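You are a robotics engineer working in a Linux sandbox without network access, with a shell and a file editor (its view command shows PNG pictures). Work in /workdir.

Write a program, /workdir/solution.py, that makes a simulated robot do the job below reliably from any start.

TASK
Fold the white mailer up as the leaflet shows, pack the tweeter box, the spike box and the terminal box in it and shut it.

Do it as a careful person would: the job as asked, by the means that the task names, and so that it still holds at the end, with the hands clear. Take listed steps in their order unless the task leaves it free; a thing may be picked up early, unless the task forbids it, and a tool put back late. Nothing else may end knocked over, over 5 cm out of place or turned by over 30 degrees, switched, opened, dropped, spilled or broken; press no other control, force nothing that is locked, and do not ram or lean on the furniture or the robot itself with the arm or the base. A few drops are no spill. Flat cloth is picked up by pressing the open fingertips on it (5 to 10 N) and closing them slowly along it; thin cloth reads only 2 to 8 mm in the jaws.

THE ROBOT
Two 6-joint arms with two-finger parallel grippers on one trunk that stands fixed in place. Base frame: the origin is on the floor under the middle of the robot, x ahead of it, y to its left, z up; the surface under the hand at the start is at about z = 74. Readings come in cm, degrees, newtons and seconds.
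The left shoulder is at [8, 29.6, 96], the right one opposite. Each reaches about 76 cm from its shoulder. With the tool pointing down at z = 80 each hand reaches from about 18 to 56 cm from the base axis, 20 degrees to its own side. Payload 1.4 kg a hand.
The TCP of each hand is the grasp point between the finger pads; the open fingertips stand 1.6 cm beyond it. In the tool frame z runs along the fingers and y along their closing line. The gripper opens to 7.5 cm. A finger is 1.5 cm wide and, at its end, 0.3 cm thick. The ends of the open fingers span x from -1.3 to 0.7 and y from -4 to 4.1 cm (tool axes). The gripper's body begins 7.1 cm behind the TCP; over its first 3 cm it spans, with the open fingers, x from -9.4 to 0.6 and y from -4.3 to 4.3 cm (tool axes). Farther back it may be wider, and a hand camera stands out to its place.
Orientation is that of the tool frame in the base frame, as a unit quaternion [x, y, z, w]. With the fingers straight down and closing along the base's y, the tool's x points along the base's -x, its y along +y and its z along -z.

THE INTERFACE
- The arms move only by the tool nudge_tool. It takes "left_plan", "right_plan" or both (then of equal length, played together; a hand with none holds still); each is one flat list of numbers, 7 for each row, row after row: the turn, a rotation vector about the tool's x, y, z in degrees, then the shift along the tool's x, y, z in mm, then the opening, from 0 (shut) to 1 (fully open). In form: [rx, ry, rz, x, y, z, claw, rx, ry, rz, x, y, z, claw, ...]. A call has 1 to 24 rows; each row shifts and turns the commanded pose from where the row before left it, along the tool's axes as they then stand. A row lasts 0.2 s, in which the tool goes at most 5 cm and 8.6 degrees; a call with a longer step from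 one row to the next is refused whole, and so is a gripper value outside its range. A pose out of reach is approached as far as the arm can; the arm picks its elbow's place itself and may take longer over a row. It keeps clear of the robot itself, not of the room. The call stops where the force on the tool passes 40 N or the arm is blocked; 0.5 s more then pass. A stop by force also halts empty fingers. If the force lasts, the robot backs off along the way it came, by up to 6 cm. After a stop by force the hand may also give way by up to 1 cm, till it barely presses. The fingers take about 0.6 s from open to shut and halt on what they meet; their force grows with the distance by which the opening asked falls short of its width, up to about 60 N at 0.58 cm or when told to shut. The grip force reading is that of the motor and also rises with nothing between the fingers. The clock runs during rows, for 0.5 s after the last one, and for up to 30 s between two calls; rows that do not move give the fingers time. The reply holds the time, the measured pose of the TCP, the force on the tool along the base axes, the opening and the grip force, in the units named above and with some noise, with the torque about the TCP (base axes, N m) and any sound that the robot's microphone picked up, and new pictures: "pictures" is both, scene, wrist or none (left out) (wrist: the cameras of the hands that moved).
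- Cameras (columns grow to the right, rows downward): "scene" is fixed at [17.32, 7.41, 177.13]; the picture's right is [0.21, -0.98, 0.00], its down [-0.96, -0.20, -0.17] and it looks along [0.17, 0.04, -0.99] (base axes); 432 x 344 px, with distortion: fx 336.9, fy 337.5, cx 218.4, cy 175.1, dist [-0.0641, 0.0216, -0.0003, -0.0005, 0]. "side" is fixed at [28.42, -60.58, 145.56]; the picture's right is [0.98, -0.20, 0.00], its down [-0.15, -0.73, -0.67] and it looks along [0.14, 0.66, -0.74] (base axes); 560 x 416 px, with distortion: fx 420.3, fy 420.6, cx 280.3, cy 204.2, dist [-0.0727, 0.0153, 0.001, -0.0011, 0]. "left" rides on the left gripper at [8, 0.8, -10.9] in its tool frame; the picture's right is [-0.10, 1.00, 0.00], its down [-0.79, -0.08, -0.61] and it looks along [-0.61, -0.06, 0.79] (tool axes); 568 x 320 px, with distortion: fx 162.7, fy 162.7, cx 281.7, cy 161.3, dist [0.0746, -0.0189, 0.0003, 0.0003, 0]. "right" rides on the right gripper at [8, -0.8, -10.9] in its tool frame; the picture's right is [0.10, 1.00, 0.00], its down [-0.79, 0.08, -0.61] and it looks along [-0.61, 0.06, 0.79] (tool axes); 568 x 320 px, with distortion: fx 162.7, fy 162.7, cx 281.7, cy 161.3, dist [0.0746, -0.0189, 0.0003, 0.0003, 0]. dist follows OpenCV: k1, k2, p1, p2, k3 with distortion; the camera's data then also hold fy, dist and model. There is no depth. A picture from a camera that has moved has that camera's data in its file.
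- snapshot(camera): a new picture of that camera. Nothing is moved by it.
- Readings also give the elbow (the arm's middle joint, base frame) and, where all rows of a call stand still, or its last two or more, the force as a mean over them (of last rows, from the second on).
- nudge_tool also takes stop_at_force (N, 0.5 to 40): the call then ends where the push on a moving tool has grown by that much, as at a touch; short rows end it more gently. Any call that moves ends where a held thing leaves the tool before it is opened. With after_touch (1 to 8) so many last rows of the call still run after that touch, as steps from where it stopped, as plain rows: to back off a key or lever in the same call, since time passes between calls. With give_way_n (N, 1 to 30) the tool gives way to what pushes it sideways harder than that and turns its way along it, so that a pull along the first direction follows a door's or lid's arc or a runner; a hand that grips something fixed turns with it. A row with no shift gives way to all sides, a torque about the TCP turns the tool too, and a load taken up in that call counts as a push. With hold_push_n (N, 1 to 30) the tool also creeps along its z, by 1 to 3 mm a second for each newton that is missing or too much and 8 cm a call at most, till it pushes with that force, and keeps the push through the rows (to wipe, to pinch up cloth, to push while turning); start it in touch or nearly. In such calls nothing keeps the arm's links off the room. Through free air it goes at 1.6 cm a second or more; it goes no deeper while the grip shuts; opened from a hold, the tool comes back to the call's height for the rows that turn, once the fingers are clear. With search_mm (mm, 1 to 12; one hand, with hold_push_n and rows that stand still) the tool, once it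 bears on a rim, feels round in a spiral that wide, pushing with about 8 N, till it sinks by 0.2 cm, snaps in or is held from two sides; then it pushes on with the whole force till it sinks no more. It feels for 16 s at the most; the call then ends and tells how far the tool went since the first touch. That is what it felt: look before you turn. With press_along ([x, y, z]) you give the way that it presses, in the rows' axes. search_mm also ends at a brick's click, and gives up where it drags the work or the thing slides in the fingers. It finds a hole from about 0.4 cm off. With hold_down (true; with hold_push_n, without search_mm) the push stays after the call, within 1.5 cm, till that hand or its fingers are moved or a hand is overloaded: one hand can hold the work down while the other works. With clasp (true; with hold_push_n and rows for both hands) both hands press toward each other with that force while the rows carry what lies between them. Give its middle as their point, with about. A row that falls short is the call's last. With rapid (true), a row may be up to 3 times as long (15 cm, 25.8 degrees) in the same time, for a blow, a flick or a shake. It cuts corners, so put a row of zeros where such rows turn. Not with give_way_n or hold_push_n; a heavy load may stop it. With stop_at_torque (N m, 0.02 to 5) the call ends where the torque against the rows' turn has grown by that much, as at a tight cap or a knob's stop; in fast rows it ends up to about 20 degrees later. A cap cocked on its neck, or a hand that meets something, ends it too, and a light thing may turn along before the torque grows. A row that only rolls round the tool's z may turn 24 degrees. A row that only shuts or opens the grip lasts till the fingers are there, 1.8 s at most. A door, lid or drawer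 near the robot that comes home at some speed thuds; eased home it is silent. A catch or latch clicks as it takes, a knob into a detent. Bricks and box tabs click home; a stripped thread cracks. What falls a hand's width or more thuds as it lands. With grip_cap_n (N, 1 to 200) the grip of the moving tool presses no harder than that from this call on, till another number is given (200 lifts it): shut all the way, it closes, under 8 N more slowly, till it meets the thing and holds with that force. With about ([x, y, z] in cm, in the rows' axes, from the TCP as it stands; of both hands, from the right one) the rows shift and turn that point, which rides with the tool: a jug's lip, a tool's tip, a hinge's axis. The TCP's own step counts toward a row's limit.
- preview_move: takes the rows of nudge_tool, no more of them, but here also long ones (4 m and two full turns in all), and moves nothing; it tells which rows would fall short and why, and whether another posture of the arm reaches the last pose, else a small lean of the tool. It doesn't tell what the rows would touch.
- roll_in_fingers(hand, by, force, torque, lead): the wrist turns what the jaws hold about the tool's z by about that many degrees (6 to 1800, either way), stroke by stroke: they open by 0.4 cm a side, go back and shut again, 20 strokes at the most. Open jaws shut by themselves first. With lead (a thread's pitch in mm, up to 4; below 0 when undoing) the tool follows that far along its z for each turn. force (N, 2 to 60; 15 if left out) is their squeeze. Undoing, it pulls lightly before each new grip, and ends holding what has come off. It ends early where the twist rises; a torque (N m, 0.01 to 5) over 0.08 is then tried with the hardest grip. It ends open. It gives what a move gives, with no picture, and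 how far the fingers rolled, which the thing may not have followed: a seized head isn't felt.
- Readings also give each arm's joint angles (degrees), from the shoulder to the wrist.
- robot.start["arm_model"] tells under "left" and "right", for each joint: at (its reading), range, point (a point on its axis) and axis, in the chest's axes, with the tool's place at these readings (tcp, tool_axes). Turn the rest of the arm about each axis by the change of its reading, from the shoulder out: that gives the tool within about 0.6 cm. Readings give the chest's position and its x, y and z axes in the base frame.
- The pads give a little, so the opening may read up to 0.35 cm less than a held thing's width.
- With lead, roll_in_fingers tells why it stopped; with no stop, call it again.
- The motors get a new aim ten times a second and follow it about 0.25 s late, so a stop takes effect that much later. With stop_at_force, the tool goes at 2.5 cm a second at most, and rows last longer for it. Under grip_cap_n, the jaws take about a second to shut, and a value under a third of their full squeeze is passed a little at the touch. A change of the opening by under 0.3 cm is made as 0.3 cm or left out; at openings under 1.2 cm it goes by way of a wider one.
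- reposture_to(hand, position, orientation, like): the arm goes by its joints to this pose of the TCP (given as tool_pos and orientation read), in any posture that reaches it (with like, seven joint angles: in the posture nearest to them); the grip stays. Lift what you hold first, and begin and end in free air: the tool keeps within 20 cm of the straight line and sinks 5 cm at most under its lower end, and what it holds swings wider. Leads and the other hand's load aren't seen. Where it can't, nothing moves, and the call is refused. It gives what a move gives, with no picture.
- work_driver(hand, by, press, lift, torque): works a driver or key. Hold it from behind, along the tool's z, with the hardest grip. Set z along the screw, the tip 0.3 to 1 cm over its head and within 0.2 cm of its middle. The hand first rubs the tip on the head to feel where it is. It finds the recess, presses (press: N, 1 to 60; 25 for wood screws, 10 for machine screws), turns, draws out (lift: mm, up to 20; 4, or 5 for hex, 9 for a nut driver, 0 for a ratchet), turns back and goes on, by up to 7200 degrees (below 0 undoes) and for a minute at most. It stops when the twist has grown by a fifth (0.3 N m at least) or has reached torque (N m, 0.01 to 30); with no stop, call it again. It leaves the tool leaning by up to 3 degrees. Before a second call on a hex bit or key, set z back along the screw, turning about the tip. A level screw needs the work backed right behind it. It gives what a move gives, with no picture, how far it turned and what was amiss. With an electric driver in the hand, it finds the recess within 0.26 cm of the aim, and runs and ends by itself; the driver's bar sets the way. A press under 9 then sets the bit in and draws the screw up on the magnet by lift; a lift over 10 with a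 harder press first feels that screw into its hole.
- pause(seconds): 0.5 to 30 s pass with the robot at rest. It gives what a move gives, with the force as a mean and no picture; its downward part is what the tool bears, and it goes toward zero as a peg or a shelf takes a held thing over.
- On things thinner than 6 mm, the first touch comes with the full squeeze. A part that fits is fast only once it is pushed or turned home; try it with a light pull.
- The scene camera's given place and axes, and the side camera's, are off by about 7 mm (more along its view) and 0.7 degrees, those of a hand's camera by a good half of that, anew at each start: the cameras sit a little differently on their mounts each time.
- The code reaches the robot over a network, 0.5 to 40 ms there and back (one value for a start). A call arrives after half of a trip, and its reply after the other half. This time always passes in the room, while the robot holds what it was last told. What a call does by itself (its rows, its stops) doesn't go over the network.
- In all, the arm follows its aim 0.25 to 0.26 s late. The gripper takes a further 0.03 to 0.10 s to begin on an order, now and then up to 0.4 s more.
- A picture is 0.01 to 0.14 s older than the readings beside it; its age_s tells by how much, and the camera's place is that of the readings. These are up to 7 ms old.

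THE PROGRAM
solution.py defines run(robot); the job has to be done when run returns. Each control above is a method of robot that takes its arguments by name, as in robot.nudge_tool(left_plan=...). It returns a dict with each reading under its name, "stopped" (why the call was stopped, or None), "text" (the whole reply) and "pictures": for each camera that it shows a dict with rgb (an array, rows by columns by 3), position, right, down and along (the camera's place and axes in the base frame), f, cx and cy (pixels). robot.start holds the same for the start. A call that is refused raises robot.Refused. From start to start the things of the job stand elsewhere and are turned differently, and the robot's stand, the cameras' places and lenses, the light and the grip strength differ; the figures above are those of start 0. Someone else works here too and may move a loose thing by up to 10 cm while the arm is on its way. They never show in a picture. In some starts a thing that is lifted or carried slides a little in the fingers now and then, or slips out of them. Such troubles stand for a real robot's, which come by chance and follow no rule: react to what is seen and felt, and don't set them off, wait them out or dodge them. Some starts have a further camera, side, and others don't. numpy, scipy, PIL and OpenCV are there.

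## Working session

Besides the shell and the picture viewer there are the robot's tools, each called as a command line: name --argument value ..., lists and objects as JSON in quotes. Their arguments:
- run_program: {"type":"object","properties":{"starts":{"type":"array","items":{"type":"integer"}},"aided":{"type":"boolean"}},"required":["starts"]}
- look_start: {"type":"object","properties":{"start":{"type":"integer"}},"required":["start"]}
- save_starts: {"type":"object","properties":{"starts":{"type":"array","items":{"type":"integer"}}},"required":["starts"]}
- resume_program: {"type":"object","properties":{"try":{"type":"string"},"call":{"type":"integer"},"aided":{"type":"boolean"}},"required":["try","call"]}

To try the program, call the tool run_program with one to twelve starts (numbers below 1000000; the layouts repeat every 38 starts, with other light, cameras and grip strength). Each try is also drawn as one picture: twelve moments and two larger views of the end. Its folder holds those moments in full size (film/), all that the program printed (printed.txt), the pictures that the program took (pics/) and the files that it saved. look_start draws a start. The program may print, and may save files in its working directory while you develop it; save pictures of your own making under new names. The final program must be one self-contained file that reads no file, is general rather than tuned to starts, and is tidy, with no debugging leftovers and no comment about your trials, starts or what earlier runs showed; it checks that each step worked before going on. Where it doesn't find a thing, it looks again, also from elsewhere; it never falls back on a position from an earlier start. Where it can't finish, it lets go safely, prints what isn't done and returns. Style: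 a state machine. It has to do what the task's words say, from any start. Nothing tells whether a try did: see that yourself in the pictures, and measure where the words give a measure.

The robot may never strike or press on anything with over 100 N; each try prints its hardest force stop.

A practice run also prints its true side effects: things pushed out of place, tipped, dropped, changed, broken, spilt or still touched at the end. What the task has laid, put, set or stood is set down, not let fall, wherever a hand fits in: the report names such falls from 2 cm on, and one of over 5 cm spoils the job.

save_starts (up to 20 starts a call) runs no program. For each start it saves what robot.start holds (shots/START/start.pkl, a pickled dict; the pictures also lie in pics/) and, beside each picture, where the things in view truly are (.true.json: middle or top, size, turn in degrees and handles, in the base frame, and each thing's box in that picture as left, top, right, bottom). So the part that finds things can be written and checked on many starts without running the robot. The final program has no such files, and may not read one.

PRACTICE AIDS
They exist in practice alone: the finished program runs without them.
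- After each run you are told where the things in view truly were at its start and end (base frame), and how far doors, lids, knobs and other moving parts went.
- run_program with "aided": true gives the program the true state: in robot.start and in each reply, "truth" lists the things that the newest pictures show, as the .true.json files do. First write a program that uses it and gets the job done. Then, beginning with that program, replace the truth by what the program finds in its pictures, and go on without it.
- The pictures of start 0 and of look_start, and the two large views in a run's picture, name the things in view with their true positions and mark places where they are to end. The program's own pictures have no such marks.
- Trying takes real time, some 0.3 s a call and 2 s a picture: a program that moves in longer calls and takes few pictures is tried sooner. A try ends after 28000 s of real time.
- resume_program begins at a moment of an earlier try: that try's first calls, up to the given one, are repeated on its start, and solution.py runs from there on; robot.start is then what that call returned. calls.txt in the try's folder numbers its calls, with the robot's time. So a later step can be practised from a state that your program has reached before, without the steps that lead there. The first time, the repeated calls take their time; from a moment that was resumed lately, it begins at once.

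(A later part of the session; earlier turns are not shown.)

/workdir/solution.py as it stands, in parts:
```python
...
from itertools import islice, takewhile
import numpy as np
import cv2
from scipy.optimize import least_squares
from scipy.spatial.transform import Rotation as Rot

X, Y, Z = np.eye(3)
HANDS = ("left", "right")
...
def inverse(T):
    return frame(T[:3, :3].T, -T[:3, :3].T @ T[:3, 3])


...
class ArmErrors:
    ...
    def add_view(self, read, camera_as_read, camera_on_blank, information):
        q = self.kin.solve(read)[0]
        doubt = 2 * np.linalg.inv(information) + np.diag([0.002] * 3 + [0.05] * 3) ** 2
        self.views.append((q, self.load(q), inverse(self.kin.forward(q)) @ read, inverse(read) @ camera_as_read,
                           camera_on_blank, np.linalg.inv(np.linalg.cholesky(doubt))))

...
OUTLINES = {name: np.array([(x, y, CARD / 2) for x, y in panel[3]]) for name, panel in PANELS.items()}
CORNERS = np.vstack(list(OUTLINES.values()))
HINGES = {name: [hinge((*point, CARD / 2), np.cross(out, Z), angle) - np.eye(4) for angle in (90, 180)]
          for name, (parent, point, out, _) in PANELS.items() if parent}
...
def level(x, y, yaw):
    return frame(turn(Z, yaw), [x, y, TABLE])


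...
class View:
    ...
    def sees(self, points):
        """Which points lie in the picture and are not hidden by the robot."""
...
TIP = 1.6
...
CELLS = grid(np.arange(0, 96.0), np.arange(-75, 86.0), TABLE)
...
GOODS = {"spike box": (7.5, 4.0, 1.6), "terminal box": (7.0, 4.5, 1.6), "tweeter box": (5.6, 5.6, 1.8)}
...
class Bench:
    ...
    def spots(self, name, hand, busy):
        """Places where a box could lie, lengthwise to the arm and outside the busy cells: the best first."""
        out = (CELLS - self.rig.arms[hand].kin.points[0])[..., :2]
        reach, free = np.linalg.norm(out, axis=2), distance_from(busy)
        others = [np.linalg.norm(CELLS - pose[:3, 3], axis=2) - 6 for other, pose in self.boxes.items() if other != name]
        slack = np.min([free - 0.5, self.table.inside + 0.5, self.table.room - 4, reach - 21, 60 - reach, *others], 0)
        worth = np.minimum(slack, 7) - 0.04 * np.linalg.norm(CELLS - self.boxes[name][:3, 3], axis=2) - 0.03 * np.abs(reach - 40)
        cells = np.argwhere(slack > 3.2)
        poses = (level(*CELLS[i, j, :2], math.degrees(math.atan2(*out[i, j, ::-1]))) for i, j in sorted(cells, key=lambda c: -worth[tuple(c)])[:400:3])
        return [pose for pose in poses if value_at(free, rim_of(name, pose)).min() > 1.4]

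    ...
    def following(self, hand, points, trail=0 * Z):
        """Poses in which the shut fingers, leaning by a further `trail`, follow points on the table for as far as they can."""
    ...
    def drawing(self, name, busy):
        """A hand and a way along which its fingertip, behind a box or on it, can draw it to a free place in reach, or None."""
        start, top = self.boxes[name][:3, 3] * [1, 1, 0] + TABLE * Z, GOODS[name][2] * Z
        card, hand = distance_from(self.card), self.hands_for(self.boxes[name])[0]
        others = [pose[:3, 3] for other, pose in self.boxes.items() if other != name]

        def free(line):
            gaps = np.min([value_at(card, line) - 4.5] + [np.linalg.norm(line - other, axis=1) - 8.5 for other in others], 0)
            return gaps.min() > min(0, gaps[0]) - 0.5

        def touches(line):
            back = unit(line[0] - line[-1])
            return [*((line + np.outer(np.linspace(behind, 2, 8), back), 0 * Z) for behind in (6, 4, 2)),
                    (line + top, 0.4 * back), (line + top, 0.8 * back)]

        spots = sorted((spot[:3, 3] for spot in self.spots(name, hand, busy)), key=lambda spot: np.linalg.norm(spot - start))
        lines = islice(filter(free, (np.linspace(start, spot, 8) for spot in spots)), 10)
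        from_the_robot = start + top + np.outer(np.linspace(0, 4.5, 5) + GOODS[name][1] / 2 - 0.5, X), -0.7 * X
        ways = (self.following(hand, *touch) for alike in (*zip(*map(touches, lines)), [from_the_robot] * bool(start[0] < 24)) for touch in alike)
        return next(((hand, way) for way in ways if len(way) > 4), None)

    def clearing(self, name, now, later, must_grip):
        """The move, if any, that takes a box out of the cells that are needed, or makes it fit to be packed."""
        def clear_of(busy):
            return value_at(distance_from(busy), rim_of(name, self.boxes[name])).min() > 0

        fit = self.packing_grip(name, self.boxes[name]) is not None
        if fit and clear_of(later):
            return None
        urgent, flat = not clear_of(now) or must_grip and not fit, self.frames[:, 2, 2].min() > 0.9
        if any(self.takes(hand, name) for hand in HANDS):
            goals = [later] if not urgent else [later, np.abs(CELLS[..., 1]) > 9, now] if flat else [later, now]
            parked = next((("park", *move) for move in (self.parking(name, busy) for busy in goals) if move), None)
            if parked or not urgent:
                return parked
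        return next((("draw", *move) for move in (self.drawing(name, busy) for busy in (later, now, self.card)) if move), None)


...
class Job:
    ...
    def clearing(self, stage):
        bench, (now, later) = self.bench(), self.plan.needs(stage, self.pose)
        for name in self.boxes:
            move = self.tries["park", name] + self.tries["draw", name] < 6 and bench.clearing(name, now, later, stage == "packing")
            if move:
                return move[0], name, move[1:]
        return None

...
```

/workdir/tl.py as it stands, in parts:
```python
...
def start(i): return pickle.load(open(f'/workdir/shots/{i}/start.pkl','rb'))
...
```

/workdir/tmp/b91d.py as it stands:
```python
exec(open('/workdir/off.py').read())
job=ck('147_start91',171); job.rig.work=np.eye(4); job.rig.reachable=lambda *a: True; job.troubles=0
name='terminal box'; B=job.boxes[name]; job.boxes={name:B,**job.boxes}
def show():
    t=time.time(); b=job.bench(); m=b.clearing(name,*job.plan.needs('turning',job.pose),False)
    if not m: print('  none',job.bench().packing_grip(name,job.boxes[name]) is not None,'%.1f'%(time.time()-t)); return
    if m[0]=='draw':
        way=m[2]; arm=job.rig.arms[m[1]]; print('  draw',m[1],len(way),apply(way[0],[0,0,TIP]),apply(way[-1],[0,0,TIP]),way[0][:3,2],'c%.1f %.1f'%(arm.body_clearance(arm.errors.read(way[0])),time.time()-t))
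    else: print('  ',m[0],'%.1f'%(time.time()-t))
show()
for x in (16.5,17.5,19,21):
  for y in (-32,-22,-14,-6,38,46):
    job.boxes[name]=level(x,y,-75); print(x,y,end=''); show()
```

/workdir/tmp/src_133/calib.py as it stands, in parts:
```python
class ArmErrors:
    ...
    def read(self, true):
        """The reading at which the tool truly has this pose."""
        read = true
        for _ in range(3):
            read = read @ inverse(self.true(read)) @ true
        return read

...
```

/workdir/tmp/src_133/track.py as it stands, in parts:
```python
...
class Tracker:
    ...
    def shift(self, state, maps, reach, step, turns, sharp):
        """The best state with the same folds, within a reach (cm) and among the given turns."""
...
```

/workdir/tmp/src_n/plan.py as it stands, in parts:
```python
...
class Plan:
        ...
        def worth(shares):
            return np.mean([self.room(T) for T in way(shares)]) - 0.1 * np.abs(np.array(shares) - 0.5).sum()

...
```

```bash
cd /workdir; cat src/lid.py; sed -n 1,300p src/fold.py
```

```text
ON_THE_GOODS = 2.1
TUCKED_IN = 114
LID_HINGE = np.array([5.9, 7.47])


def lid_frames(lid, tuck=0.0):
    return panel_frames({"back": 90, "lid": lid, "tuck": tuck})


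def side_on(s, lean):
    """Fingers that reach in from side s along a flap's faces, in the axes of the flat blank."""
    return aimed(np.dot(cos_sin(lean), [-Y, -s * X]), s * X - Y)


def crease_tuck(rig, s, lid, top=113):
    """While the other hand holds the packed tray down, takes the tuck by its faces and bends it over; the lid keeps its place."""
    hand, holder, upright = HAND_AT[s], HAND_AT[-s], -16
    R = turn(X, 16) @ aimed(leaning(s * X, 25), -s * X)
    way = [standing([-s * 13, -3.5, 13], R), standing([-s * 3, -2, 10], R)]

    def grip(lid_angle, tuck=0.0, back=0.0):
        return lid_frames(lid_angle, tuck)["tuck"] @ tip_at([s * (4.5 + back), 26.5, CARD / 2], side_on(s, 68))

    def bent(lid_angle, tuck, down=3.0, ahead=-1.7):
        F, T = lid_frames(lid_angle)["lid"], grip(lid_angle, tuck)
        on_crease = apply(inverse(T), apply(F, [s * 4.5, 24.66, 0]))
        return shifted(rig.pushing(hand, T, F[:3, :3] @ [0, -down, ahead], on_crease), *lag)

    hold_base(rig, holder, -s, -0.4, R, -16 * Z, way, ON_THE_GOODS)
    rig.travel({hand: [grip(lid, back=16), grip(lid, back=8)]}, 5)
    rig.move({hand: grip(lid)}, step=2)
    rig.settle(hand, grip(lid), 2, 0.3)
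    lag = rig.lag(hand)
    rig.move({hand: [0] * 2}, grip_cap_n=200)
    rig.move({hand: [bent(lid, 0, 2, 0)] + [bent(lid + (upright - lid) * a / 60, a) for a in range(10, 61, 10)]}, step=1.5)
    rig.move({hand: [bent(upright, a) for a in range(70, 101, 10)]}, step=1.5)
    _, y, z = apply(rig.pose(hand) @ inverse(grip(0)), [0, 5.9, 18.9])
    yielded = np.clip(math.degrees(math.atan2(5.9 - y, z - 7.47)) - upright, -5, 15)
    rig.move({hand: bent(upright, top + yielded)}, step=1.5)
    rig.move({hand: [bent(upright, 90, 2, -1), bent(upright, 75, 1, -0.5), bent(upright, 63, 0, 0)]}, step=1.5)
    rig.move({hand: [3, 3, shifted(rig.aim(hand), x=s * 10)]}, step=2)
    rest(rig, hand, by_way_of=[shifted(rig.aim(hand), x=s * 8, y=-3)])
    rig.move({holder: [rig.pose(holder), *way[::-1]]}, step=2.5)
    rest(rig, holder)


def onto_the_goods(s):
    """A way for the hand of side s under the tuck and down on the middle box."""
    def leant(lean, x, y, z):
        return standing([s * (1.2 + x), y, ON_THE_GOODS + z], turn(Y, s * 8) @ aimed(leaning(Y, lean), -Y))

    return [leant(30, 16, -3.8, 7.9), leant(30, 0, -3.8, 6.7), leant(35, 0, -1.6, 3.4), leant(39.5, 0, 0.5, 0)]


def fold_wing(rig, s, lid):
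    """While the other hand holds the packed tray down, sweeps a wing round and pinches it against the lid."""
    hand, holder = HAND_AT[s], HAND_AT[-s]
    F, R = lid_frames(lid + 9)["lid"], side_on(s, 78)

    def key(out, front, back, push=0.0):
        opening = max(0, front - back)
        T = F @ tip_at([s * (9.22 + out), 18.8, CARD / 2 + front - opening / 2], R)
        return rig.pushing(hand, T, F[:3, :3] @ unit([-s * front, 0, out]) * push), opening

    *way, held = onto_the_goods(-s)
    rig.travel({holder: way}, 0)
    hold(rig, holder, held, -15 * Z)
    before = key(3.6, -4, 0)[0]
    rig.travel({hand: [shifted(before, x=s * 9, y=-8), shifted(before, x=s * 7)]}, 0)
    rig.move({hand: before}, step=2)
    rig.move({hand: [key(3.6, 0, 0, 1), key(3.3, 2.2, -1, 2), key(2.4, 3.5, -2.5, 2), key(0.8, 3.9, -3, 2), key(-1, 3.5, -3, 2),
                     key(-2.3, 2.4, -2, 2), key(-3.1, 1.2, -1, 1), key(-3.4, 0.5, -0.5), key(-3.4, 0.5, -0.5)]}, step=1.2, grip_cap_n=200)
    rig.call("pause", seconds=1)
    rig.move({hand: [key(-3, 1.2, -1.5), key(-2, 2.6, -2), key(1, 3, -2.5), key(9, 3, -2.5)]}, step=1.5)
    rig.move({holder: [rig.pose(holder)] + [shifted(T, z=0.6) for T in way[::-1]]}, step=2.5)
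    rest(rig, *HANDS)


def astride(s, lid, tuck, on_tuck, on_lid=None, tilt=None, opening=None):
    """Pose and opening with one fingertip on the tuck and the other on the lid, so far from their crease, or level with it."""
    F = lid_frames(lid, tuck)
    front = apply(F["tuck"], [s * 1.5, 24.66 + on_tuck, 0])
    back = None if on_lid is None else apply(F["lid"], [s * 1.5, 24.66 - on_lid, 0])
    if tilt is not None:
        across = np.array([0, *cos_sin(tilt)]) * opening
        front, back = (front, front + across) if back is None else (back - across, back)
    line, lean = back - front, np.interp(lid, [0, 41], [40, 15])
    return tip_at((front + back) / 2, turn(line, s * lean) @ aimed(np.cross(line, X), s * X), (0.3, 0)), np.linalg.norm(line)


def behind_the_tray(s):
    """A way for the hand of side s to where its fingers brace the back wall."""
    return [tip_at([s * x, y, z], turn(Y, -s * 25) @ side_on(s, lean), (0.6, 0))
            for x, y, z, lean in ((16, 3, 12, 95), (13, 7.3, 5, 92), (8, 7.3, 4.5, 86), (1.5, 7.2, 4.5, 82), (1.5, 6.25, 4.5, 82))]


class Astride:
    """A hand with one finger on the tuck and one on the lid. It learns the force with which the card pushes it off its way."""

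    def __init__(self, rig, s):
        self.rig, self.s, self.hand = rig, s, HAND_AT[s]
        self.force, self.back = np.zeros(3), 0.0

    def row(self, key, force):
        T, opening = astride(self.s, *key)
        return self.rig.pushing(self.hand, shifted(T, y=self.back), force), opening

    def follow(self, *keys, press=0.0):
        self.rig.move({self.hand: [self.row(key, -press * (Z + 0.2 * Y)) for key in keys]}, step=1.2)

    def steer(self, *keys, tries=3, within=0.35):
        for key in keys:
            turned = turn(X, key[0])
            place, *pushed = (apply(self.row(key, force)[0], [0, 0, TIP]) for force in (0 * X, X, Y, Z))
            for _ in range(tries):
                self.rig.move({self.hand: self.row(key, turned @ self.force)}, step=1.2)
                miss = place - self.rig.tip(self.hand)
                more = 0.7 * np.linalg.solve((np.array(pushed) - place).T, miss)
                self.force = turned.T @ np.clip(turned @ self.force + more, [-2, -3, -13], [2, 5, 2])
                if np.linalg.norm(miss[1:]) < within:
                    break

    def angles(self, off):
        """The angles of lid and tuck if both lie against the fingertips, and the hand is so far off along the mailer's y."""
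        def bearing(offset):
            return math.degrees(math.atan2(-offset[0], offset[1]) + CARD / 2 / np.linalg.norm(offset))

        T, half = shifted(self.rig.pose(self.hand), y=-off), self.rig.arms[self.hand].opening / 2
        front, back = sorted((apply(T, [0.3, k * half, TIP])[1:] for k in (-1, 1)), key=lambda tip: tip[0])
        lid = bearing(back - LID_HINGE)
        return lid, bearing(front - apply(lid_frames(lid)["lid"], [0, 24.66, CARD / 2])[1:]) - lid


def shut_lid(rig, s, lid, tuck, ahead, glance):
    """While the other hand braces the tray, draws the lid down by its tuck, steers that behind the front wall and presses.

    Tells whether the tuck went in; if it does not, the lid is let rise again."""
    hand, holder, fingers = HAND_AT[s], HAND_AT[-s], Astride(rig, s)
    keys = [(lid + max((42 - lid) * u, least), tuck + (112 - tuck) * v, 4.6, *rear) for u, least, v, *rear in (
        (0, 0, 0, None, 5, JAWS), (0.24, 4, 0.17, None, 0, JAWS), (0.39, 6, 0.43, None, -5, JAWS), (0.54, 4, 0.76, None, -8, 7),
        (0.69, 1, 0.88, 3.9), (0.83, 0, 0.95, 4.8), (1, -5, 1, 5.5))]
    behind = shifted(astride(s, *keys[0])[0], *-1.7 * lid_frames(lid, tuck)["tuck"][:3, 2])
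    *way, braced = behind_the_tray(-s)

    def bent_in(key, least, most):
        for _ in range(5):
            fingers.steer(key, within=0.25)
            seen = glance(hand, {off: fingers.angles(off) for off in np.arange(-1.2, 1.3, 0.1)})
            if seen["lid"] < 30 or least < seen["tuck"] < most:
                return seen["lid"] > 30
            fingers.back += np.clip(0.065 * (TUCKED_IN - seen["tuck"]), -0.6, 0.6)
        return False

    rig.travel({holder: way}, 0)
    rig.move({holder: braced}, step=0.6)
    rig.settle(holder, braced, 1, 0.15, Y)
    rig.travel({hand: [shifted(behind, x=s * 14, y=-3, z=2), shifted(behind, x=s * 3, z=1)]}, JAWS)
    rig.settle(hand, behind, 1, 0.3)
    fingers.follow(keys[0])
    fingers.steer(*keys[1:3], tries=1)
    fingers.back = -ahead
    fingers.steer(*keys[3:-1])
    if tucked := bent_in(keys[-1], 107, 118.5) and bent_in((49, 113, 4.4, 5.5), 111.5, 180):
        fingers.steer((56, 113, 4, 5.5), (63, 109, 3.3, 5.4), tries=2)
        fingers.steer((72, 100, 2.6, 5.3), tries=5)
        tucked = fingers.angles(fingers.back)[0] > 66
    if tucked:
        fingers.follow((73, 100, 4, 6, 2, 6.6), (76, 100, 4, 6, -10, JAWS), press=5)
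        fingers.follow((82, 90, 4, 5.7, -12, JAWS), (90, 90, 4, 5.5, -12, JAWS), press=5)
        fingers.follow((90, 90, 4, 5.5, -12, JAWS), press=16)
        rig.call("pause", seconds=2)
    else:
        fingers.follow(*keys[:2:-1])
        rig.move({hand: [JAWS] * 2})
    lift_off(rig, hand, 10)
    rest(rig, hand, by_way_of=[shifted(rig.aim(hand), x=s * 14, z=1)])
    rest(rig, holder, by_way_of=way[::-1])
    return tucked


def press_lid(rig, s, lid):
    """Presses a lid that stands ajar home by its front edge."""
    hand, R = HAND_AT[s], aimed(leaning(-s * X, 10), s * X)
    ajar, home = (standing(apply(lid_frames(angle)["lid"], [0, 23, 0]), R) for angle in (lid, 90))
    rig.travel({hand: [shifted(ajar, x=s * 14, z=8), shifted(ajar, z=4)]}, 0)
    rig.move({hand: ajar}, step=1.5)
    rig.move({hand: rig.pushing(hand, home, -22 * Z)}, step=0.8)
    rig.call("pause", seconds=2)
    lift_off(rig, hand, 8)
    rest(rig, hand, by_way_of=[shifted(rig.aim(hand), x=s * 14, z=2)])


HAND_AT = {side_sign: hand for hand, side_sign in SIDES.items()}
PALM = (0.3, 0.0, -7.1)
REST = frame(aimed(leaning(X, 10), -X), [35, 29, 95])


def cos_sin(degrees):
    return math.cos(math.radians(degrees)), math.sin(math.radians(degrees))


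def rest(rig, *hands, by_way_of=()):
    """Takes hands, shut, to where they are clear of the mailer and their cameras see it."""
    rig.travel({hand: [*by_way_of, inverse(rig.work) @ mirrored(REST, hand)] for hand in hands}, 0)


def lift_off(rig, hand, height):
    here = rig.pose(hand)
    rig.move({hand: [here, shifted(here, z=height)]}, step=2)


def let_go(rig, hand):
    """Stops pushing, opens, draws the fingers back and lifts them."""
    here = rig.pose(hand)
    back = shifted(here, *-7 * here[:3, 2])
    up = shifted(back, z=np.clip(REST[2, 3] - back[2, 3], 0, 10))
    rig.move({hand: [here, *[rig.arms[hand].opening + 2.5] * 4, back, up]}, step=2, grip_cap_n=200)


def hold(rig, hand, T, force):
    """Sets shut fingers down at a pose and leaves them pushing there with a force."""
    rig.move({hand: shifted(T, z=0.8)}, step=1.5)
    rig.settle(hand, shifted(T, z=0.8), 1, 0.3)
    lag = rig.lag(hand)
    rig.move({hand: [shifted(T, *lag - 0.4 * Z), shifted(rig.pushing(hand, T, force), *lag)]}, step=0.6)


def hold_base(rig, hand, x, y, R, force, by_way_of=(), z=CARD):
    T = standing([x, y, z], R)
    rig.travel({hand: [*by_way_of, shifted(T, z=4)]}, 0)
    hold(rig, hand, T, force)


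class Crease:
    """A fold line through a point, and the flap that turns up about it."""

    def __init__(self, x, y, out, length):
        self.point, self.out, self.length = np.array([x, y, CARD / 2]), out, length

    def along(self, angle):
        return np.dot(cos_sin(angle), [self.out, Z])

    def ahead(self, angle):
        return self.along(angle + 90)

    def at(self, angle, radius, off):
        return self.point + self.along(angle) * radius + self.ahead(angle) * off


def pry(rig, hand, crease, camera_side, press, lift, top, give, tilt=7.0, opening=JAWS):
    """Lifts a flat flap by pressing one fingertip against its cut edge; gives the height at which the table was felt."""
    def turned(angle):
        return aimed(leaning(-crease.out, tilt - give * angle), camera_side)

    corner = (0, np.sign(turned(0)[:, 1] @ crease.out) * opening / 2)

    def at_edge(angle, beyond=0.0):
        return tip_at(crease.at(angle, crease.length + beyond, -0.1), turned(angle), corner)

    before = at_edge(0, 1.2)
    rig.travel({hand: [shifted(before, z=8), shifted(before, z=4)]}, opening)
    rig.move({hand: shifted(before, z=1)}, step=1.5)
    rig.settle(hand, shifted(before, z=1), 1, 0.2)
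    lag = np.minimum(rig.lag(hand), [9, 9, 0])
    touching = shifted(rig.pushing(hand, at_edge(0, -0.5), -crease.out * 3 - 4 * Z, corner), z=-0.3)
    pressed = rig.pushing(hand, at_edge(0, -0.5), -crease.out * max(press, 7) - 2 * Z, corner)
    rig.move({hand: [shifted(T, *lag) for T in (shifted(before, z=-0.7), touching, pressed)]}, step=0.5)
    off = np.clip(apply(rig.pose(hand), [*corner, TIP]) - crease.at(0, crease.length, -0.1), -0.8, 0.8)
    forces = {a: -crease.along(a) * press + crease.ahead(a) * (min(1.2, a - 2) + lift * min(1, a / 16)) for a in range(0, top + 1, 5)}
    rig.move({hand: [shifted(rig.pushing(hand, at_edge(a), force, corner), *off) for a, force in forces.items()]}, step=0.7)
    here = rig.pose(hand)
    rig.move({hand: [here, shifted(here, *crease.along(top) * 2.2)]}, step=1.2)
    return off[2]


def pry_front(rig):
    """With the blank lying across and its lid to the left, raises the front wall enough for a finger."""
    hold_base(rig, "left", -3, 3.8, aimed(leaning(0.2 * X - Y, 38), -X), -27 * Z - 5 * Y)
    felt = pry(rig, "right", Crease(-3, -5.9, -Y, 7.25), -X, 13, 3.2, 40, 0.6)
    lift_off(rig, "left", 4)
    rest(rig, *HANDS)
    return felt


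def hold_for_back(rig):
    hold_base(rig, "right", -3, -2.8, aimed(leaning(Y, 38), -X), -25 * Z + 4 * Y)


def pry_back(rig):
    """Raises back wall, lid and tuck together by the tuck's edge."""
    hold_for_back(rig)
    felt = pry(rig, "left", Crease(-3, 12.6, Y, 18.7), -X, 10, 1.1, 40, 0.7)
    lift_off(rig, "right", 4)
    rest(rig, *HANDS)
    return felt


def fold_back(rig, felt, raised):
    """Gets a finger under the lid, raises it, then breaks the back wall's crease far over so that it stays upright."""
    hand, crease = "left", Crease(-3, 5.9, Y, 7.3)

    def at(y, z, lean):
        return tip_at([-3, y, z + felt], aimed(leaning(-Y, lean), -X))

    def behind(angle, radius=5.5):
        return at(*crease.at(angle, radius, -0.3)[1:], np.interp(angle, [0, 30, 60, 90, 160], [50, 64, 66, 55, 30]))

    hold_for_back(rig)
    if not raised:
        rig.travel({hand: [shifted(behind(2.5, 27), z=9), shifted(behind(2.5, 27.5), z=3)]}, 0)
        rig.move({hand: [behind(2.5, 27), behind(3, 23.5)]}, step=1.5)
        rig.move({hand: [behind(a, 22.5) for a in range(10, 111, 10)] + [behind(a, 21) for a in range(95, 49, -15)]}, step=3.5)
    else:
        rig.travel({hand: at(28, 9, 55)}, 0)
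    rig.move({hand: [at(22, 8, 64), at(17, 4, 66)]}, step=3.5)
    rig.move({hand: [at(10.8, 2.7, 66), behind(45, 5.2), behind(58, 5.2)]}, step=1.5)
    rig.move({hand: [rig.pushing(hand, behind(a), crease.ahead(a) * np.interp(a, [60, 80, 130, 150, 160], [1.5, 3.5, 5, 18, 24]))
                     for a in range(70, 161, 10)]}, step=1.2)
    rig.call("pause", seconds=4)
    rig.move({hand: [behind(a) for a in range(150, 69, -20)] + [shifted(behind(70), y=7)]}, step=2)
    lift_off(rig, "right", 4)
    rest(rig, hand, by_way_of=[at(26, 9, 50)])
    rest(rig, "right")


ROUND_THE_LID = [standing([-14, 16, 23], aimed(leaning(X - Y, 35), -X)), standing([-14, 3, 23], aimed(leaning(X, 20), -X)),
                 standing([-5, 0.5, 14], aimed(leaning(X, 10), -X))]


def fold_front(rig, felt):
    """Breaks the front wall's crease far over, just past the fingers that hold the base."""
    hand, crease = "right", Crease(4, -5.9, -Y, 7.25)

    def behind(angle, radius=5.3):
        return tip_at(crease.at(angle, radius, -0.3) + felt * Z, aimed(leaning(Y, np.interp(angle, [0, 90, 160], [52, 58, 50])), -X))

    hold_base(rig, "left", -5, 2.8, aimed(leaning(X, 10), -X), -25 * Z - 3 * Y, ROUND_THE_LID)
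    rig.travel({hand: [shifted(behind(8, 9), y=-3, z=5), behind(8, 9)]}, 0)
    rig.settle(hand, behind(8, 9), 1)
    rig.move({hand: [behind(9, 5.6)] + [rig.pushing(hand, behind(a), crease.ahead(a) * np.interp(a, [130, 150, 155], [3.5, 16, 18]))
                                        for a in range(15, 156, 10)]}, step=1.2)
    rig.call("pause", seconds=3)
    rig.move({hand: [behind(a) for a in range(150, 69, -20)] + [shifted(behind(70), y=-5)]}, step=2)
    here = rig.pose("left")
    rig.move({"left": [here, shifted(here, y=-1.5, z=3), shifted(here, y=-2, z=10)]}, step=2.5)
    rest(rig, "left", by_way_of=ROUND_THE_LID[::-1])
    rest(rig, hand, by_way_of=[standing([2, -22, 12], aimed(leaning(Y, 30), -X))])


def slide_by_front_wall(rig, front, goal):
    """Takes the mailer by its standing front wall and slides it over the table to a pose."""
    hand, start = "left", rig.work
    grip = tip_at(Crease(-5, -5.9, -Y, 7.25).at(front, 4.9, 0), aimed(leaning(X, 15), -X))
    way = ROUND_THE_LID[:2] if yaw_of(start) > -45 else []
    rig.travel({hand: [*way, shifted(grip, y=2, z=8), shifted(grip, z=4)]}, 4.5)
    rig.move({hand: grip}, step=1.5)
    rig.settle(hand, grip, 1, 0.2)
    rig.move({hand: 0}, grip_cap_n=200)
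    held = rig.aim(hand)
    rig.move({hand: [inverse(start) @ blend(start, goal, (1 - cos_sin(a)[0]) / 2) @ held for a in range(9, 181, 9)]}, step=2.5, swing=8)
    rig.work = goal
    rig.move({hand: 4.5})
    lift_off(rig, hand, 7)
    rest(rig, hand, by_way_of=[shifted(rig.aim(hand), x=-12, y=-1, z=4)])


def over_the_tray(s):
    """A way for the hand opposite to side s to above the base."""
    return [standing([-s * 13, -3, 16], aimed(leaning(s * X, 10), -s * X - Y)),
            standing([-s * 5.5, 0, 11], aimed(leaning(s * X, 20), -s * X))]


def hold_for_side(rig, s, aside=5.5):
    way = over_the_tray(s)
    hold_base(rig, HAND_AT[-s], -s * aside, -0.5, way[-1][:3, :3], -24 * Z + 3 * s * X, way)


def leave_the_tray(rig, s):
    lift_off(rig, HAND_AT[-s], 9)
    rest(rig, HAND_AT[-s], by_way_of=over_the_tray(s)[::-1])


def within_roll(rig, hand, T, limit=114):
    """The pose rolled about the fingers' end by as much as the last joint asks."""
    def roll(pose):
        return rig.arms[hand].kin.solve(rig.as_read(hand, pose))[0][5]

    more = roll(T) - np.clip(roll(T), -limit, limit)
    return min((T @ hinge([0, 0, TIP], Z, k * more) for k in (1, -1)), key=lambda pose: abs(roll(pose))) if more else T


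def fold_ear(rig, s, e):
    """Sweeps the ear on side s of the front (e = -1) or back wall (e = 1) inward and pinches it against that wall."""
    hand, pivot = HAND_AT[s], np.array([s * 9.99, e * 5.9, 2.5])

    def key(angle, outer=None, push=2.0):
        along, ahead = (np.dot(cos_sin(a), [s * X, -e * Y]) for a in (angle, angle + 90))
        point = pivot + along * np.interp(angle, [30, 75, 110, 150], [4.0, 3.6, 3.2, 3.0]) - 0.2 * ahead
        opening = max(0, (np.interp(angle, [110, 150], [7.6, 6.15]) if outer is None else outer) - e * point[1])
        R = aimed(leaning(-s * X, np.interp(angle, [60, 120], [42, 45])), Z)
        T = within_roll(rig, hand, tip_at(point + e * Y * opening / 2, R, (0.3, 0)))
        return rig.pushing(hand, T, ahead * push * np.interp(angle, [120, 150], [1, 0])), opening

    before = shifted(key(-50, push=0)[0], y=e * 2.5)
    rig.travel({hand: shifted(before, x=s * 5.5, z=2.5)}, 0)
    rig.move({hand: before}, step=2)
    rig.move({hand: [key(a) for a in (*range(-50, 101, 15), 112, 124, 136, 148, 160, 160)]}, step=1.2, grip_cap_n=200)
    rig.call("pause", seconds=2)
    rig.move({hand: [key(a, 6.0, 0) for a in (145, 130, 115, 100, 85, 85)]}, step=1.2)
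    T, opening = key(80, 7.2, 0)
    rig.move({hand: [(T, opening), shifted(T, x=s * 7, z=2)]}, step=2)


def pry_side(rig, s):
    return pry(rig, HAND_AT[s], Crease(s * 17.3, -2.5, s * X, 7.9), -Y, 8, 1.9, 55, 0.1, tilt=15, opening=4)


def roll_side(rig, s, felt, sprung):
    """Lifts a side wall with one finger, bends its inner part over the ears and pinches the two parts together.

    A wall that has sprung back is bent already, and has to be pushed upright before its inner part comes down."""
    hand, more = HAND_AT[s], 3.0 * sprung

    def key(out, z, lean, opening, push_out=0.0, push_up=0.0):
        tilt = np.interp(lean, [0, 40], [38, 8])
        R = turn(X, tilt) @ aimed(leaning(-s * X, lean), -Y)
        inner = (0, -np.sign(R[0, 1]) * s * opening / 2)
        T = tip_at([s * out, np.interp(tilt, [8, 38], [-2.5, 1.4]), z + felt], R, inner)
        return rig.pushing(hand, T, np.array([s * push_out, 0, push_up]), inner), opening

    rig.travel({hand: [key(29, 8, 35, 0)[0], key(27.5, 4, 40, 0)[0]]}, 0)
    rig.move({hand: [key(26.8, 0.9, 43, 0), key(25, 0.8, 46, 0), key(23, 1.0, 50, 0, -1.5), key(21, 3, 56, 0, -1, 0.5),
                     key(19.2, 5.9, 60, 0, -1, 0.5), key(16.6, 8.6, 60, 0, -1, 0.5)]}, step=1.5)
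    rig.move({hand: [key(16, 9, 60, 7, -1, 0.5), key(13.1, 10.2, 59, 7, -1), key(11, 10.6, 55, 7, -1), key(9.3, 10.5, 50, 7, -1),
                     key(7.8, 10.1, 45, 6.6, -1 - more, -1), key(6.8, 9.2, 40, 6, -1.5 - more, -1.5)]}, step=1)
    rig.move({hand: [key(6.4, 7.4, 27, 5.4, -1 - more, -2), key(7, 5.4, 14, 4.1, -0.5 - more / 2, -2), key(7.9, 4, 5, 2.9, 0, -2),
                     key(8.4, 3, 0, 2.3, 0, -2)]}, step=0.8)
    rig.move({hand: [0] * 4}, grip_cap_n=200)


def open_exactly(rig, hand, width, within):
    """Asks for an opening, by way of a wider one, until the jaws come to rest near it."""
    asked = width + 0.045
    for _ in range(6):
        rig.move({hand: [1.6] * 3 + [asked] * 4})
        miss = rig.arms[hand].opening - width
        if abs(miss) < within:
            break
        asked -= np.clip(miss / 4, -0.03, 0.03)


def lock_side(rig, s, felt):
    """With the doubled wall between the fingers, presses its top down with the palm until the tabs click."""
    hand, R, clicks = HAND_AT[s], turn(X, 38) @ aimed(-Z, -Y), rig.clicks
    x = s * np.clip(s * rig.tip(hand)[0], 9.5, 10.5)

    def palm(z, force=0.0):
        return rig.pushing(hand, frame(R, [x, -2.6, z + felt] - R @ PALM), -Z * force, PALM)

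    rig.move({hand: [1.6] * 2 + [palm(9.3), palm(8.2, 3)]}, step=1.2)
    open_exactly(rig, hand, 0.955, 0.08)
    for force in range(8, 36, 5):
        rig.move({hand: palm(8.0, force)}, step=0.8)
        if rig.clicks > clicks or rig.force(hand)[2] > 31:
            break
    rig.move({hand: [1.5] * 5 + [palm(9.5), 4.5, shifted(palm(9.5), z=7.5)]}, step=2)
    rest(rig, hand, by_way_of=[shifted(rig.aim(hand), x=s * 10, y=-2, z=2)])


def straddle_side(rig, s):
    """Comes down over a doubled wall that stands and takes it between the fingers."""
    hand, T = HAND_AT[s], tip_at([s * 10, 1.4, 3], turn(X, 38) @ aimed(-Z, -Y))
    rig.travel({hand: [shifted(T, x=s * 10, y=-2, z=9), shifted(T, z=7)]}, 4.5)
    rig.move({hand: [T, 0, 0, 0]}, step=1.5, grip_cap_n=200)
```

```bash
cd /workdir; grep -n "CORNERS" src/*.py exp/harness.py; python3 - <<'E'
import re
def edit(p,f):
    s=open('src/'+p+'.py').read(); n=f(s); assert n!=s,p; open('src/'+p+'.py','w').write(n)
edit('mailer',lambda s:s.replace("CORNERS = np.vstack(list(OUTLINES.values()))\n",""))
edit('kin',lambda s:'''"""Folds a mailer from its flat blank, packs the three boxes in it and shuts it.

The program calibrates arms and cameras on the blank, then runs a state machine (Job): after every step it fits a model
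of the folding card to new pictures and chooses the next step from the angles that it sees.
Lengths are in cm, angles in degrees, forces in N; poses are 4 x 4 matrices.
"""
'''+s.replace('''import numpy as np
import cv2
''','''
import cv2
import numpy as np
''').replace('''X, Y, Z = np.eye(3)''','''
# ---- Geometry and the arms' kinematics

X, Y, Z = np.eye(3)''',1))
heads=dict(calib="How the true hand differs from its reading",mailer="The model of the mailer",view="Pictures",outline="Fitting the card's outline",
 track="Following the folds",rig="Moving the arms",eyes="Taking pictures and calibrating",table="The table",goods="Finding the boxes",
 fold="Folding the tray",lid="Folding and shutting the lid",plan="Laying the mailer in place",pack="Handling the boxes",job="The job")
for p,h in heads.items(): edit(p,lambda s:'\n\n# ---- %s\n\n'%h+('\n' if s.lstrip('\n').startswith(('def','class')) else '')+s.lstrip('\n'))
edit('pack',lambda s:s.replace(s[s.index("        from_the_robot ="):s.index("    def clearing(")],'''        choices = [touch for alike in zip(*map(touches, lines)) for touch in alike]
        if start[0] < 24:
            choices.append((start + top + np.outer(np.linspace(0, 4.5, 5) + GOODS[name][1] / 2 - 0.5, X), -0.7 * X))
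        return next(((hand, way) for way in (self.following(hand, *touch) for touch in choices) if len(way) > 4), None)

'''))
E
./mk.sh src/{kin,calib,mailer,view,outline,track,rig,eyes,table,goods,fold,lid,plan,pack,job}.py; awk 'length>140{print FILENAME": "FNR": "$0}' src/*.py; head -12 src/calib.py src/outline.py src/track.py | cut -c1-140; python3 tmp/b91d.py | head -3; sed -n 1,24p solution.py
```

```text
src/mailer.py:41:CORNERS = np.vstack(list(OUTLINES.values()))
src/eyes.py: 65:                     self.rig.arms[view.camera].errors.add_view(view.arms[view.camera][0], view.given, inverse(blank) @ view.pose, information)
src/pack.py: 8: OPEN_FINGERS = np.array([(x, s * y, z) for s in (-1, 1) for x, y, z in ((0.7, 4.2, TIP), (-0.9, 4.2, TIP), (-2, 4.9, 0.4), (0.7, 4.9, 0.4))])
src/pack.py: 77:         poses = (level(*CELLS[i, j, :2], math.degrees(math.atan2(*out[i, j, ::-1]))) for i, j in sorted(cells, key=lambda c: -worth[tuple(c)])[:400:3])
src/track.py: 194:         far = self.shift(state, self.maps[:1], 20 if wide else 12, 0.7, np.arange(-180, 180, 2.5) if wide else np.arange(-30, 31, 2.5), False)
==> src/calib.py <==


# ---- How the true hand differs from its reading


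class ArmErrors:
    """Where the tool truly is for given motor readings: joint offsets, mount, sag and play, learnt from pictures."""
    MASSES = (1.47, 0.98, 0.47, 0.37, 0.7)
    OFFSET, SHIFT, TILT, SAG, PLAY = slice(0, 6), slice(6, 9), slice(9, 11), slice(11, 15), slice(15, 17)
    CAMERA = slice(17, 23)
    MEAN = np.array([0.0] * 10 + [-0.9] + [0.055, 0.06, 0.37, 0.42] + [0.1, 0.11] + [0.0] * 6)
    SPREAD = np.array([2.0] * 6 + [1.2] * 3 + [0.4] * 2 + [0.03, 0.05, 0.12, 0.25] + [0.06] * 2 + [0.3] * 6)

==> src/outline.py <==


# ---- Fitting the card's outline


def edge_samples(step=0.6):
    """Points along the panels' edges, the way out of the panel at each, and the panel's number."""
    points, outs, owners = [], [], []
    for number, outline in enumerate(OUTLINES.values()):
        for a, b in zip(outline, np.roll(outline, -1, 0)):
            n = int(np.linalg.norm(b - a) / step)
            for p in np.linspace(a, b, n + 1)[1:-1]:

==> src/track.py <==


# ---- Following the folds

BEARINGS = 12


def line_samples(step=0.7):
    """Points along the cut edges and creases, the way out of the panel at each, the panel's number, and which are creases."""
    found = []
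    for number, (name, outline) in enumerate(OUTLINES.items()):
        for a, b in zip(outline, np.roll(outline, -1, 0)):
  draw right 5 [17.85 -5.37 75.84] [22.4  -5.32 75.8 ] [-0.6  -0.06 -0.8 ] c1.5 2.5
16.5 -32  none False 3.9
16.5 -22  draw right 5 [ 18.07 -22.74  75.99] [ 22.4  -22.69  75.95] [-0.74 -0.16 -0.65] c2.0 2.0
"""Folds a mailer from its flat blank, packs the three boxes in it and shuts it.

The program calibrates arms and cameras on the blank, then runs a state machine (Job): after every step it fits a model
of the folding card to new pictures and chooses the next step from the angles that it sees.
Lengths are in cm, angles in degrees, forces in N; poses are 4 x 4 matrices.
"""
import math
import re
from collections import Counter
from contextlib import contextmanager, suppress
from itertools import islice, takewhile

import cv2
import numpy as np
from scipy.optimize import least_squares
from scipy.spatial.transform import Rotation as Rot


# ---- Geometry and the arms' kinematics

X, Y, Z = np.eye(3)
HANDS = ("left", "right")
```

```bash
cd /workdir; sed -n 55,75p src/eyes.py; sed -n 190,197p src/track.py; python3 - <<'E'
def edit(p,a,b):
    s=open('src/'+p+'.py').read(); assert a in s,p; open('src/'+p+'.py','w').write(s.replace(a,b))
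edit('eyes','''                    self.rig.arms[view.camera].errors.add_view(view.arms[view.camera][0], view.given, inverse(blank) @ view.pose, information)''',
'''                    errors = self.rig.arms[view.camera].errors
                    errors.add_view(view.arms[view.camera][0], view.given, inverse(blank) @ view.pose, information)''')
edit('pack','''for s in (-1, 1) for x, y, z in ((0.7, 4.2, TIP),''','''for s in (-1, 1)
                         for x, y, z in ((0.7, 4.2, TIP),''')
edit('pack','''        cells = np.argwhere(slack > 3.2)
        poses = (level(*CELLS[i, j, :2], math.degrees(math.atan2(*out[i, j, ::-1]))) for i, j in sorted(cells, key=lambda c: -worth[tuple(c)])[:400:3])
''','''        cells = sorted(np.argwhere(slack > 3.2), key=lambda cell: -worth[tuple(cell)])[:400:3]
        poses = (level(*CELLS[i, j, :2], math.degrees(math.atan2(*out[i, j, ::-1]))) for i, j in cells)
''')
edit('track','''        far = self.shift(state, self.maps[:1], 20 if wide else 12, 0.7, np.arange(-180, 180, 2.5) if wide else np.arange(-30, 31, 2.5), False)''',
'''        turns = np.arange(-180, 180, 2.5) if wide else np.arange(-30, 31, 2.5)
        far = self.shift(state, self.maps[:1], 20 if wide else 12, 0.7, turns, False)''')
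E
sed -n 55,76p src/eyes.py | grep -n "errors"; sed -n 186,215p src/track.py | grep -n turns; ./mk.sh src/{kin,calib,mailer,view,outline,track,rig,eyes,table,goods,fold,lid,plan,pack,job}.py; cp solution.py tmp/clean_v1.py
```

```text
    def calibrate(self, hand_views, fixed_views, blank):
        """Learns the arms' errors and the cameras' places from views of the flat blank; gives the blank's pose."""
        arms = [arm.errors for arm in self.rig.arms.values()]
        for reaches in ((22, 14, 8, 4, 3), (6, 3, 3)):
            for errors in arms:
                errors.views = []
            for view in hand_views:
                information, share = fit_camera(self.place(view), blank, reaches)
                if share > 0.45:
                    self.rig.arms[view.camera].errors.add_view(view.arms[view.camera][0], view.given, inverse(blank) @ view.pose, information)
            blank, misfit = fit_arms(arms, blank)
        if misfit > 2.0 or min(len(errors.views) for errors in arms) < 6:
            raise Trouble("the hands' views of the blank do not agree")
        for view in fixed_views:
            view.pose = view.given
            fit_camera(view, blank, (16, 8, 4, 3), (0.005, 0.3))
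            self.fixed[view.camera] = view.pose
        for view in hand_views + fixed_views:
            self.place(view)
        return blank

    def search(self, pose, folds, loose, wide):
        """From a guess, seeks the mailer's place and tries the loose folds in turn."""
        state = self.guess = self.state(pose, folds)
        far = self.shift(state, self.maps[:1], 20 if wide else 12, 0.7, np.arange(-180, 180, 2.5) if wide else np.arange(-30, 31, 2.5), False)
        state = self.best([self.shift(start, self.maps, 1, 0.25, range(-3, 4), False) for start in (state, far)], False)
        for name in loose:
            if self.is_free(state, name):
3:        """Learns the arms' errors and the cameras' places from views of the flat blank; gives the blank's pose."""
4:        arms = [arm.errors for arm in self.rig.arms.values()]
6:            for errors in arms:
7:                errors.views = []
11:                    errors = self.rig.arms[view.camera].errors
12:                    errors.add_view(view.arms[view.camera][0], view.given, inverse(blank) @ view.pose, information)
14:        if misfit > 2.0 or min(len(errors.views) for errors in arms) < 6:
9:        turns = np.arange(-180, 180, 2.5) if wide else np.arange(-30, 31, 2.5)
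10:        far = self.shift(state, self.maps[:1], 20 if wide else 12, 0.7, turns, False)
```

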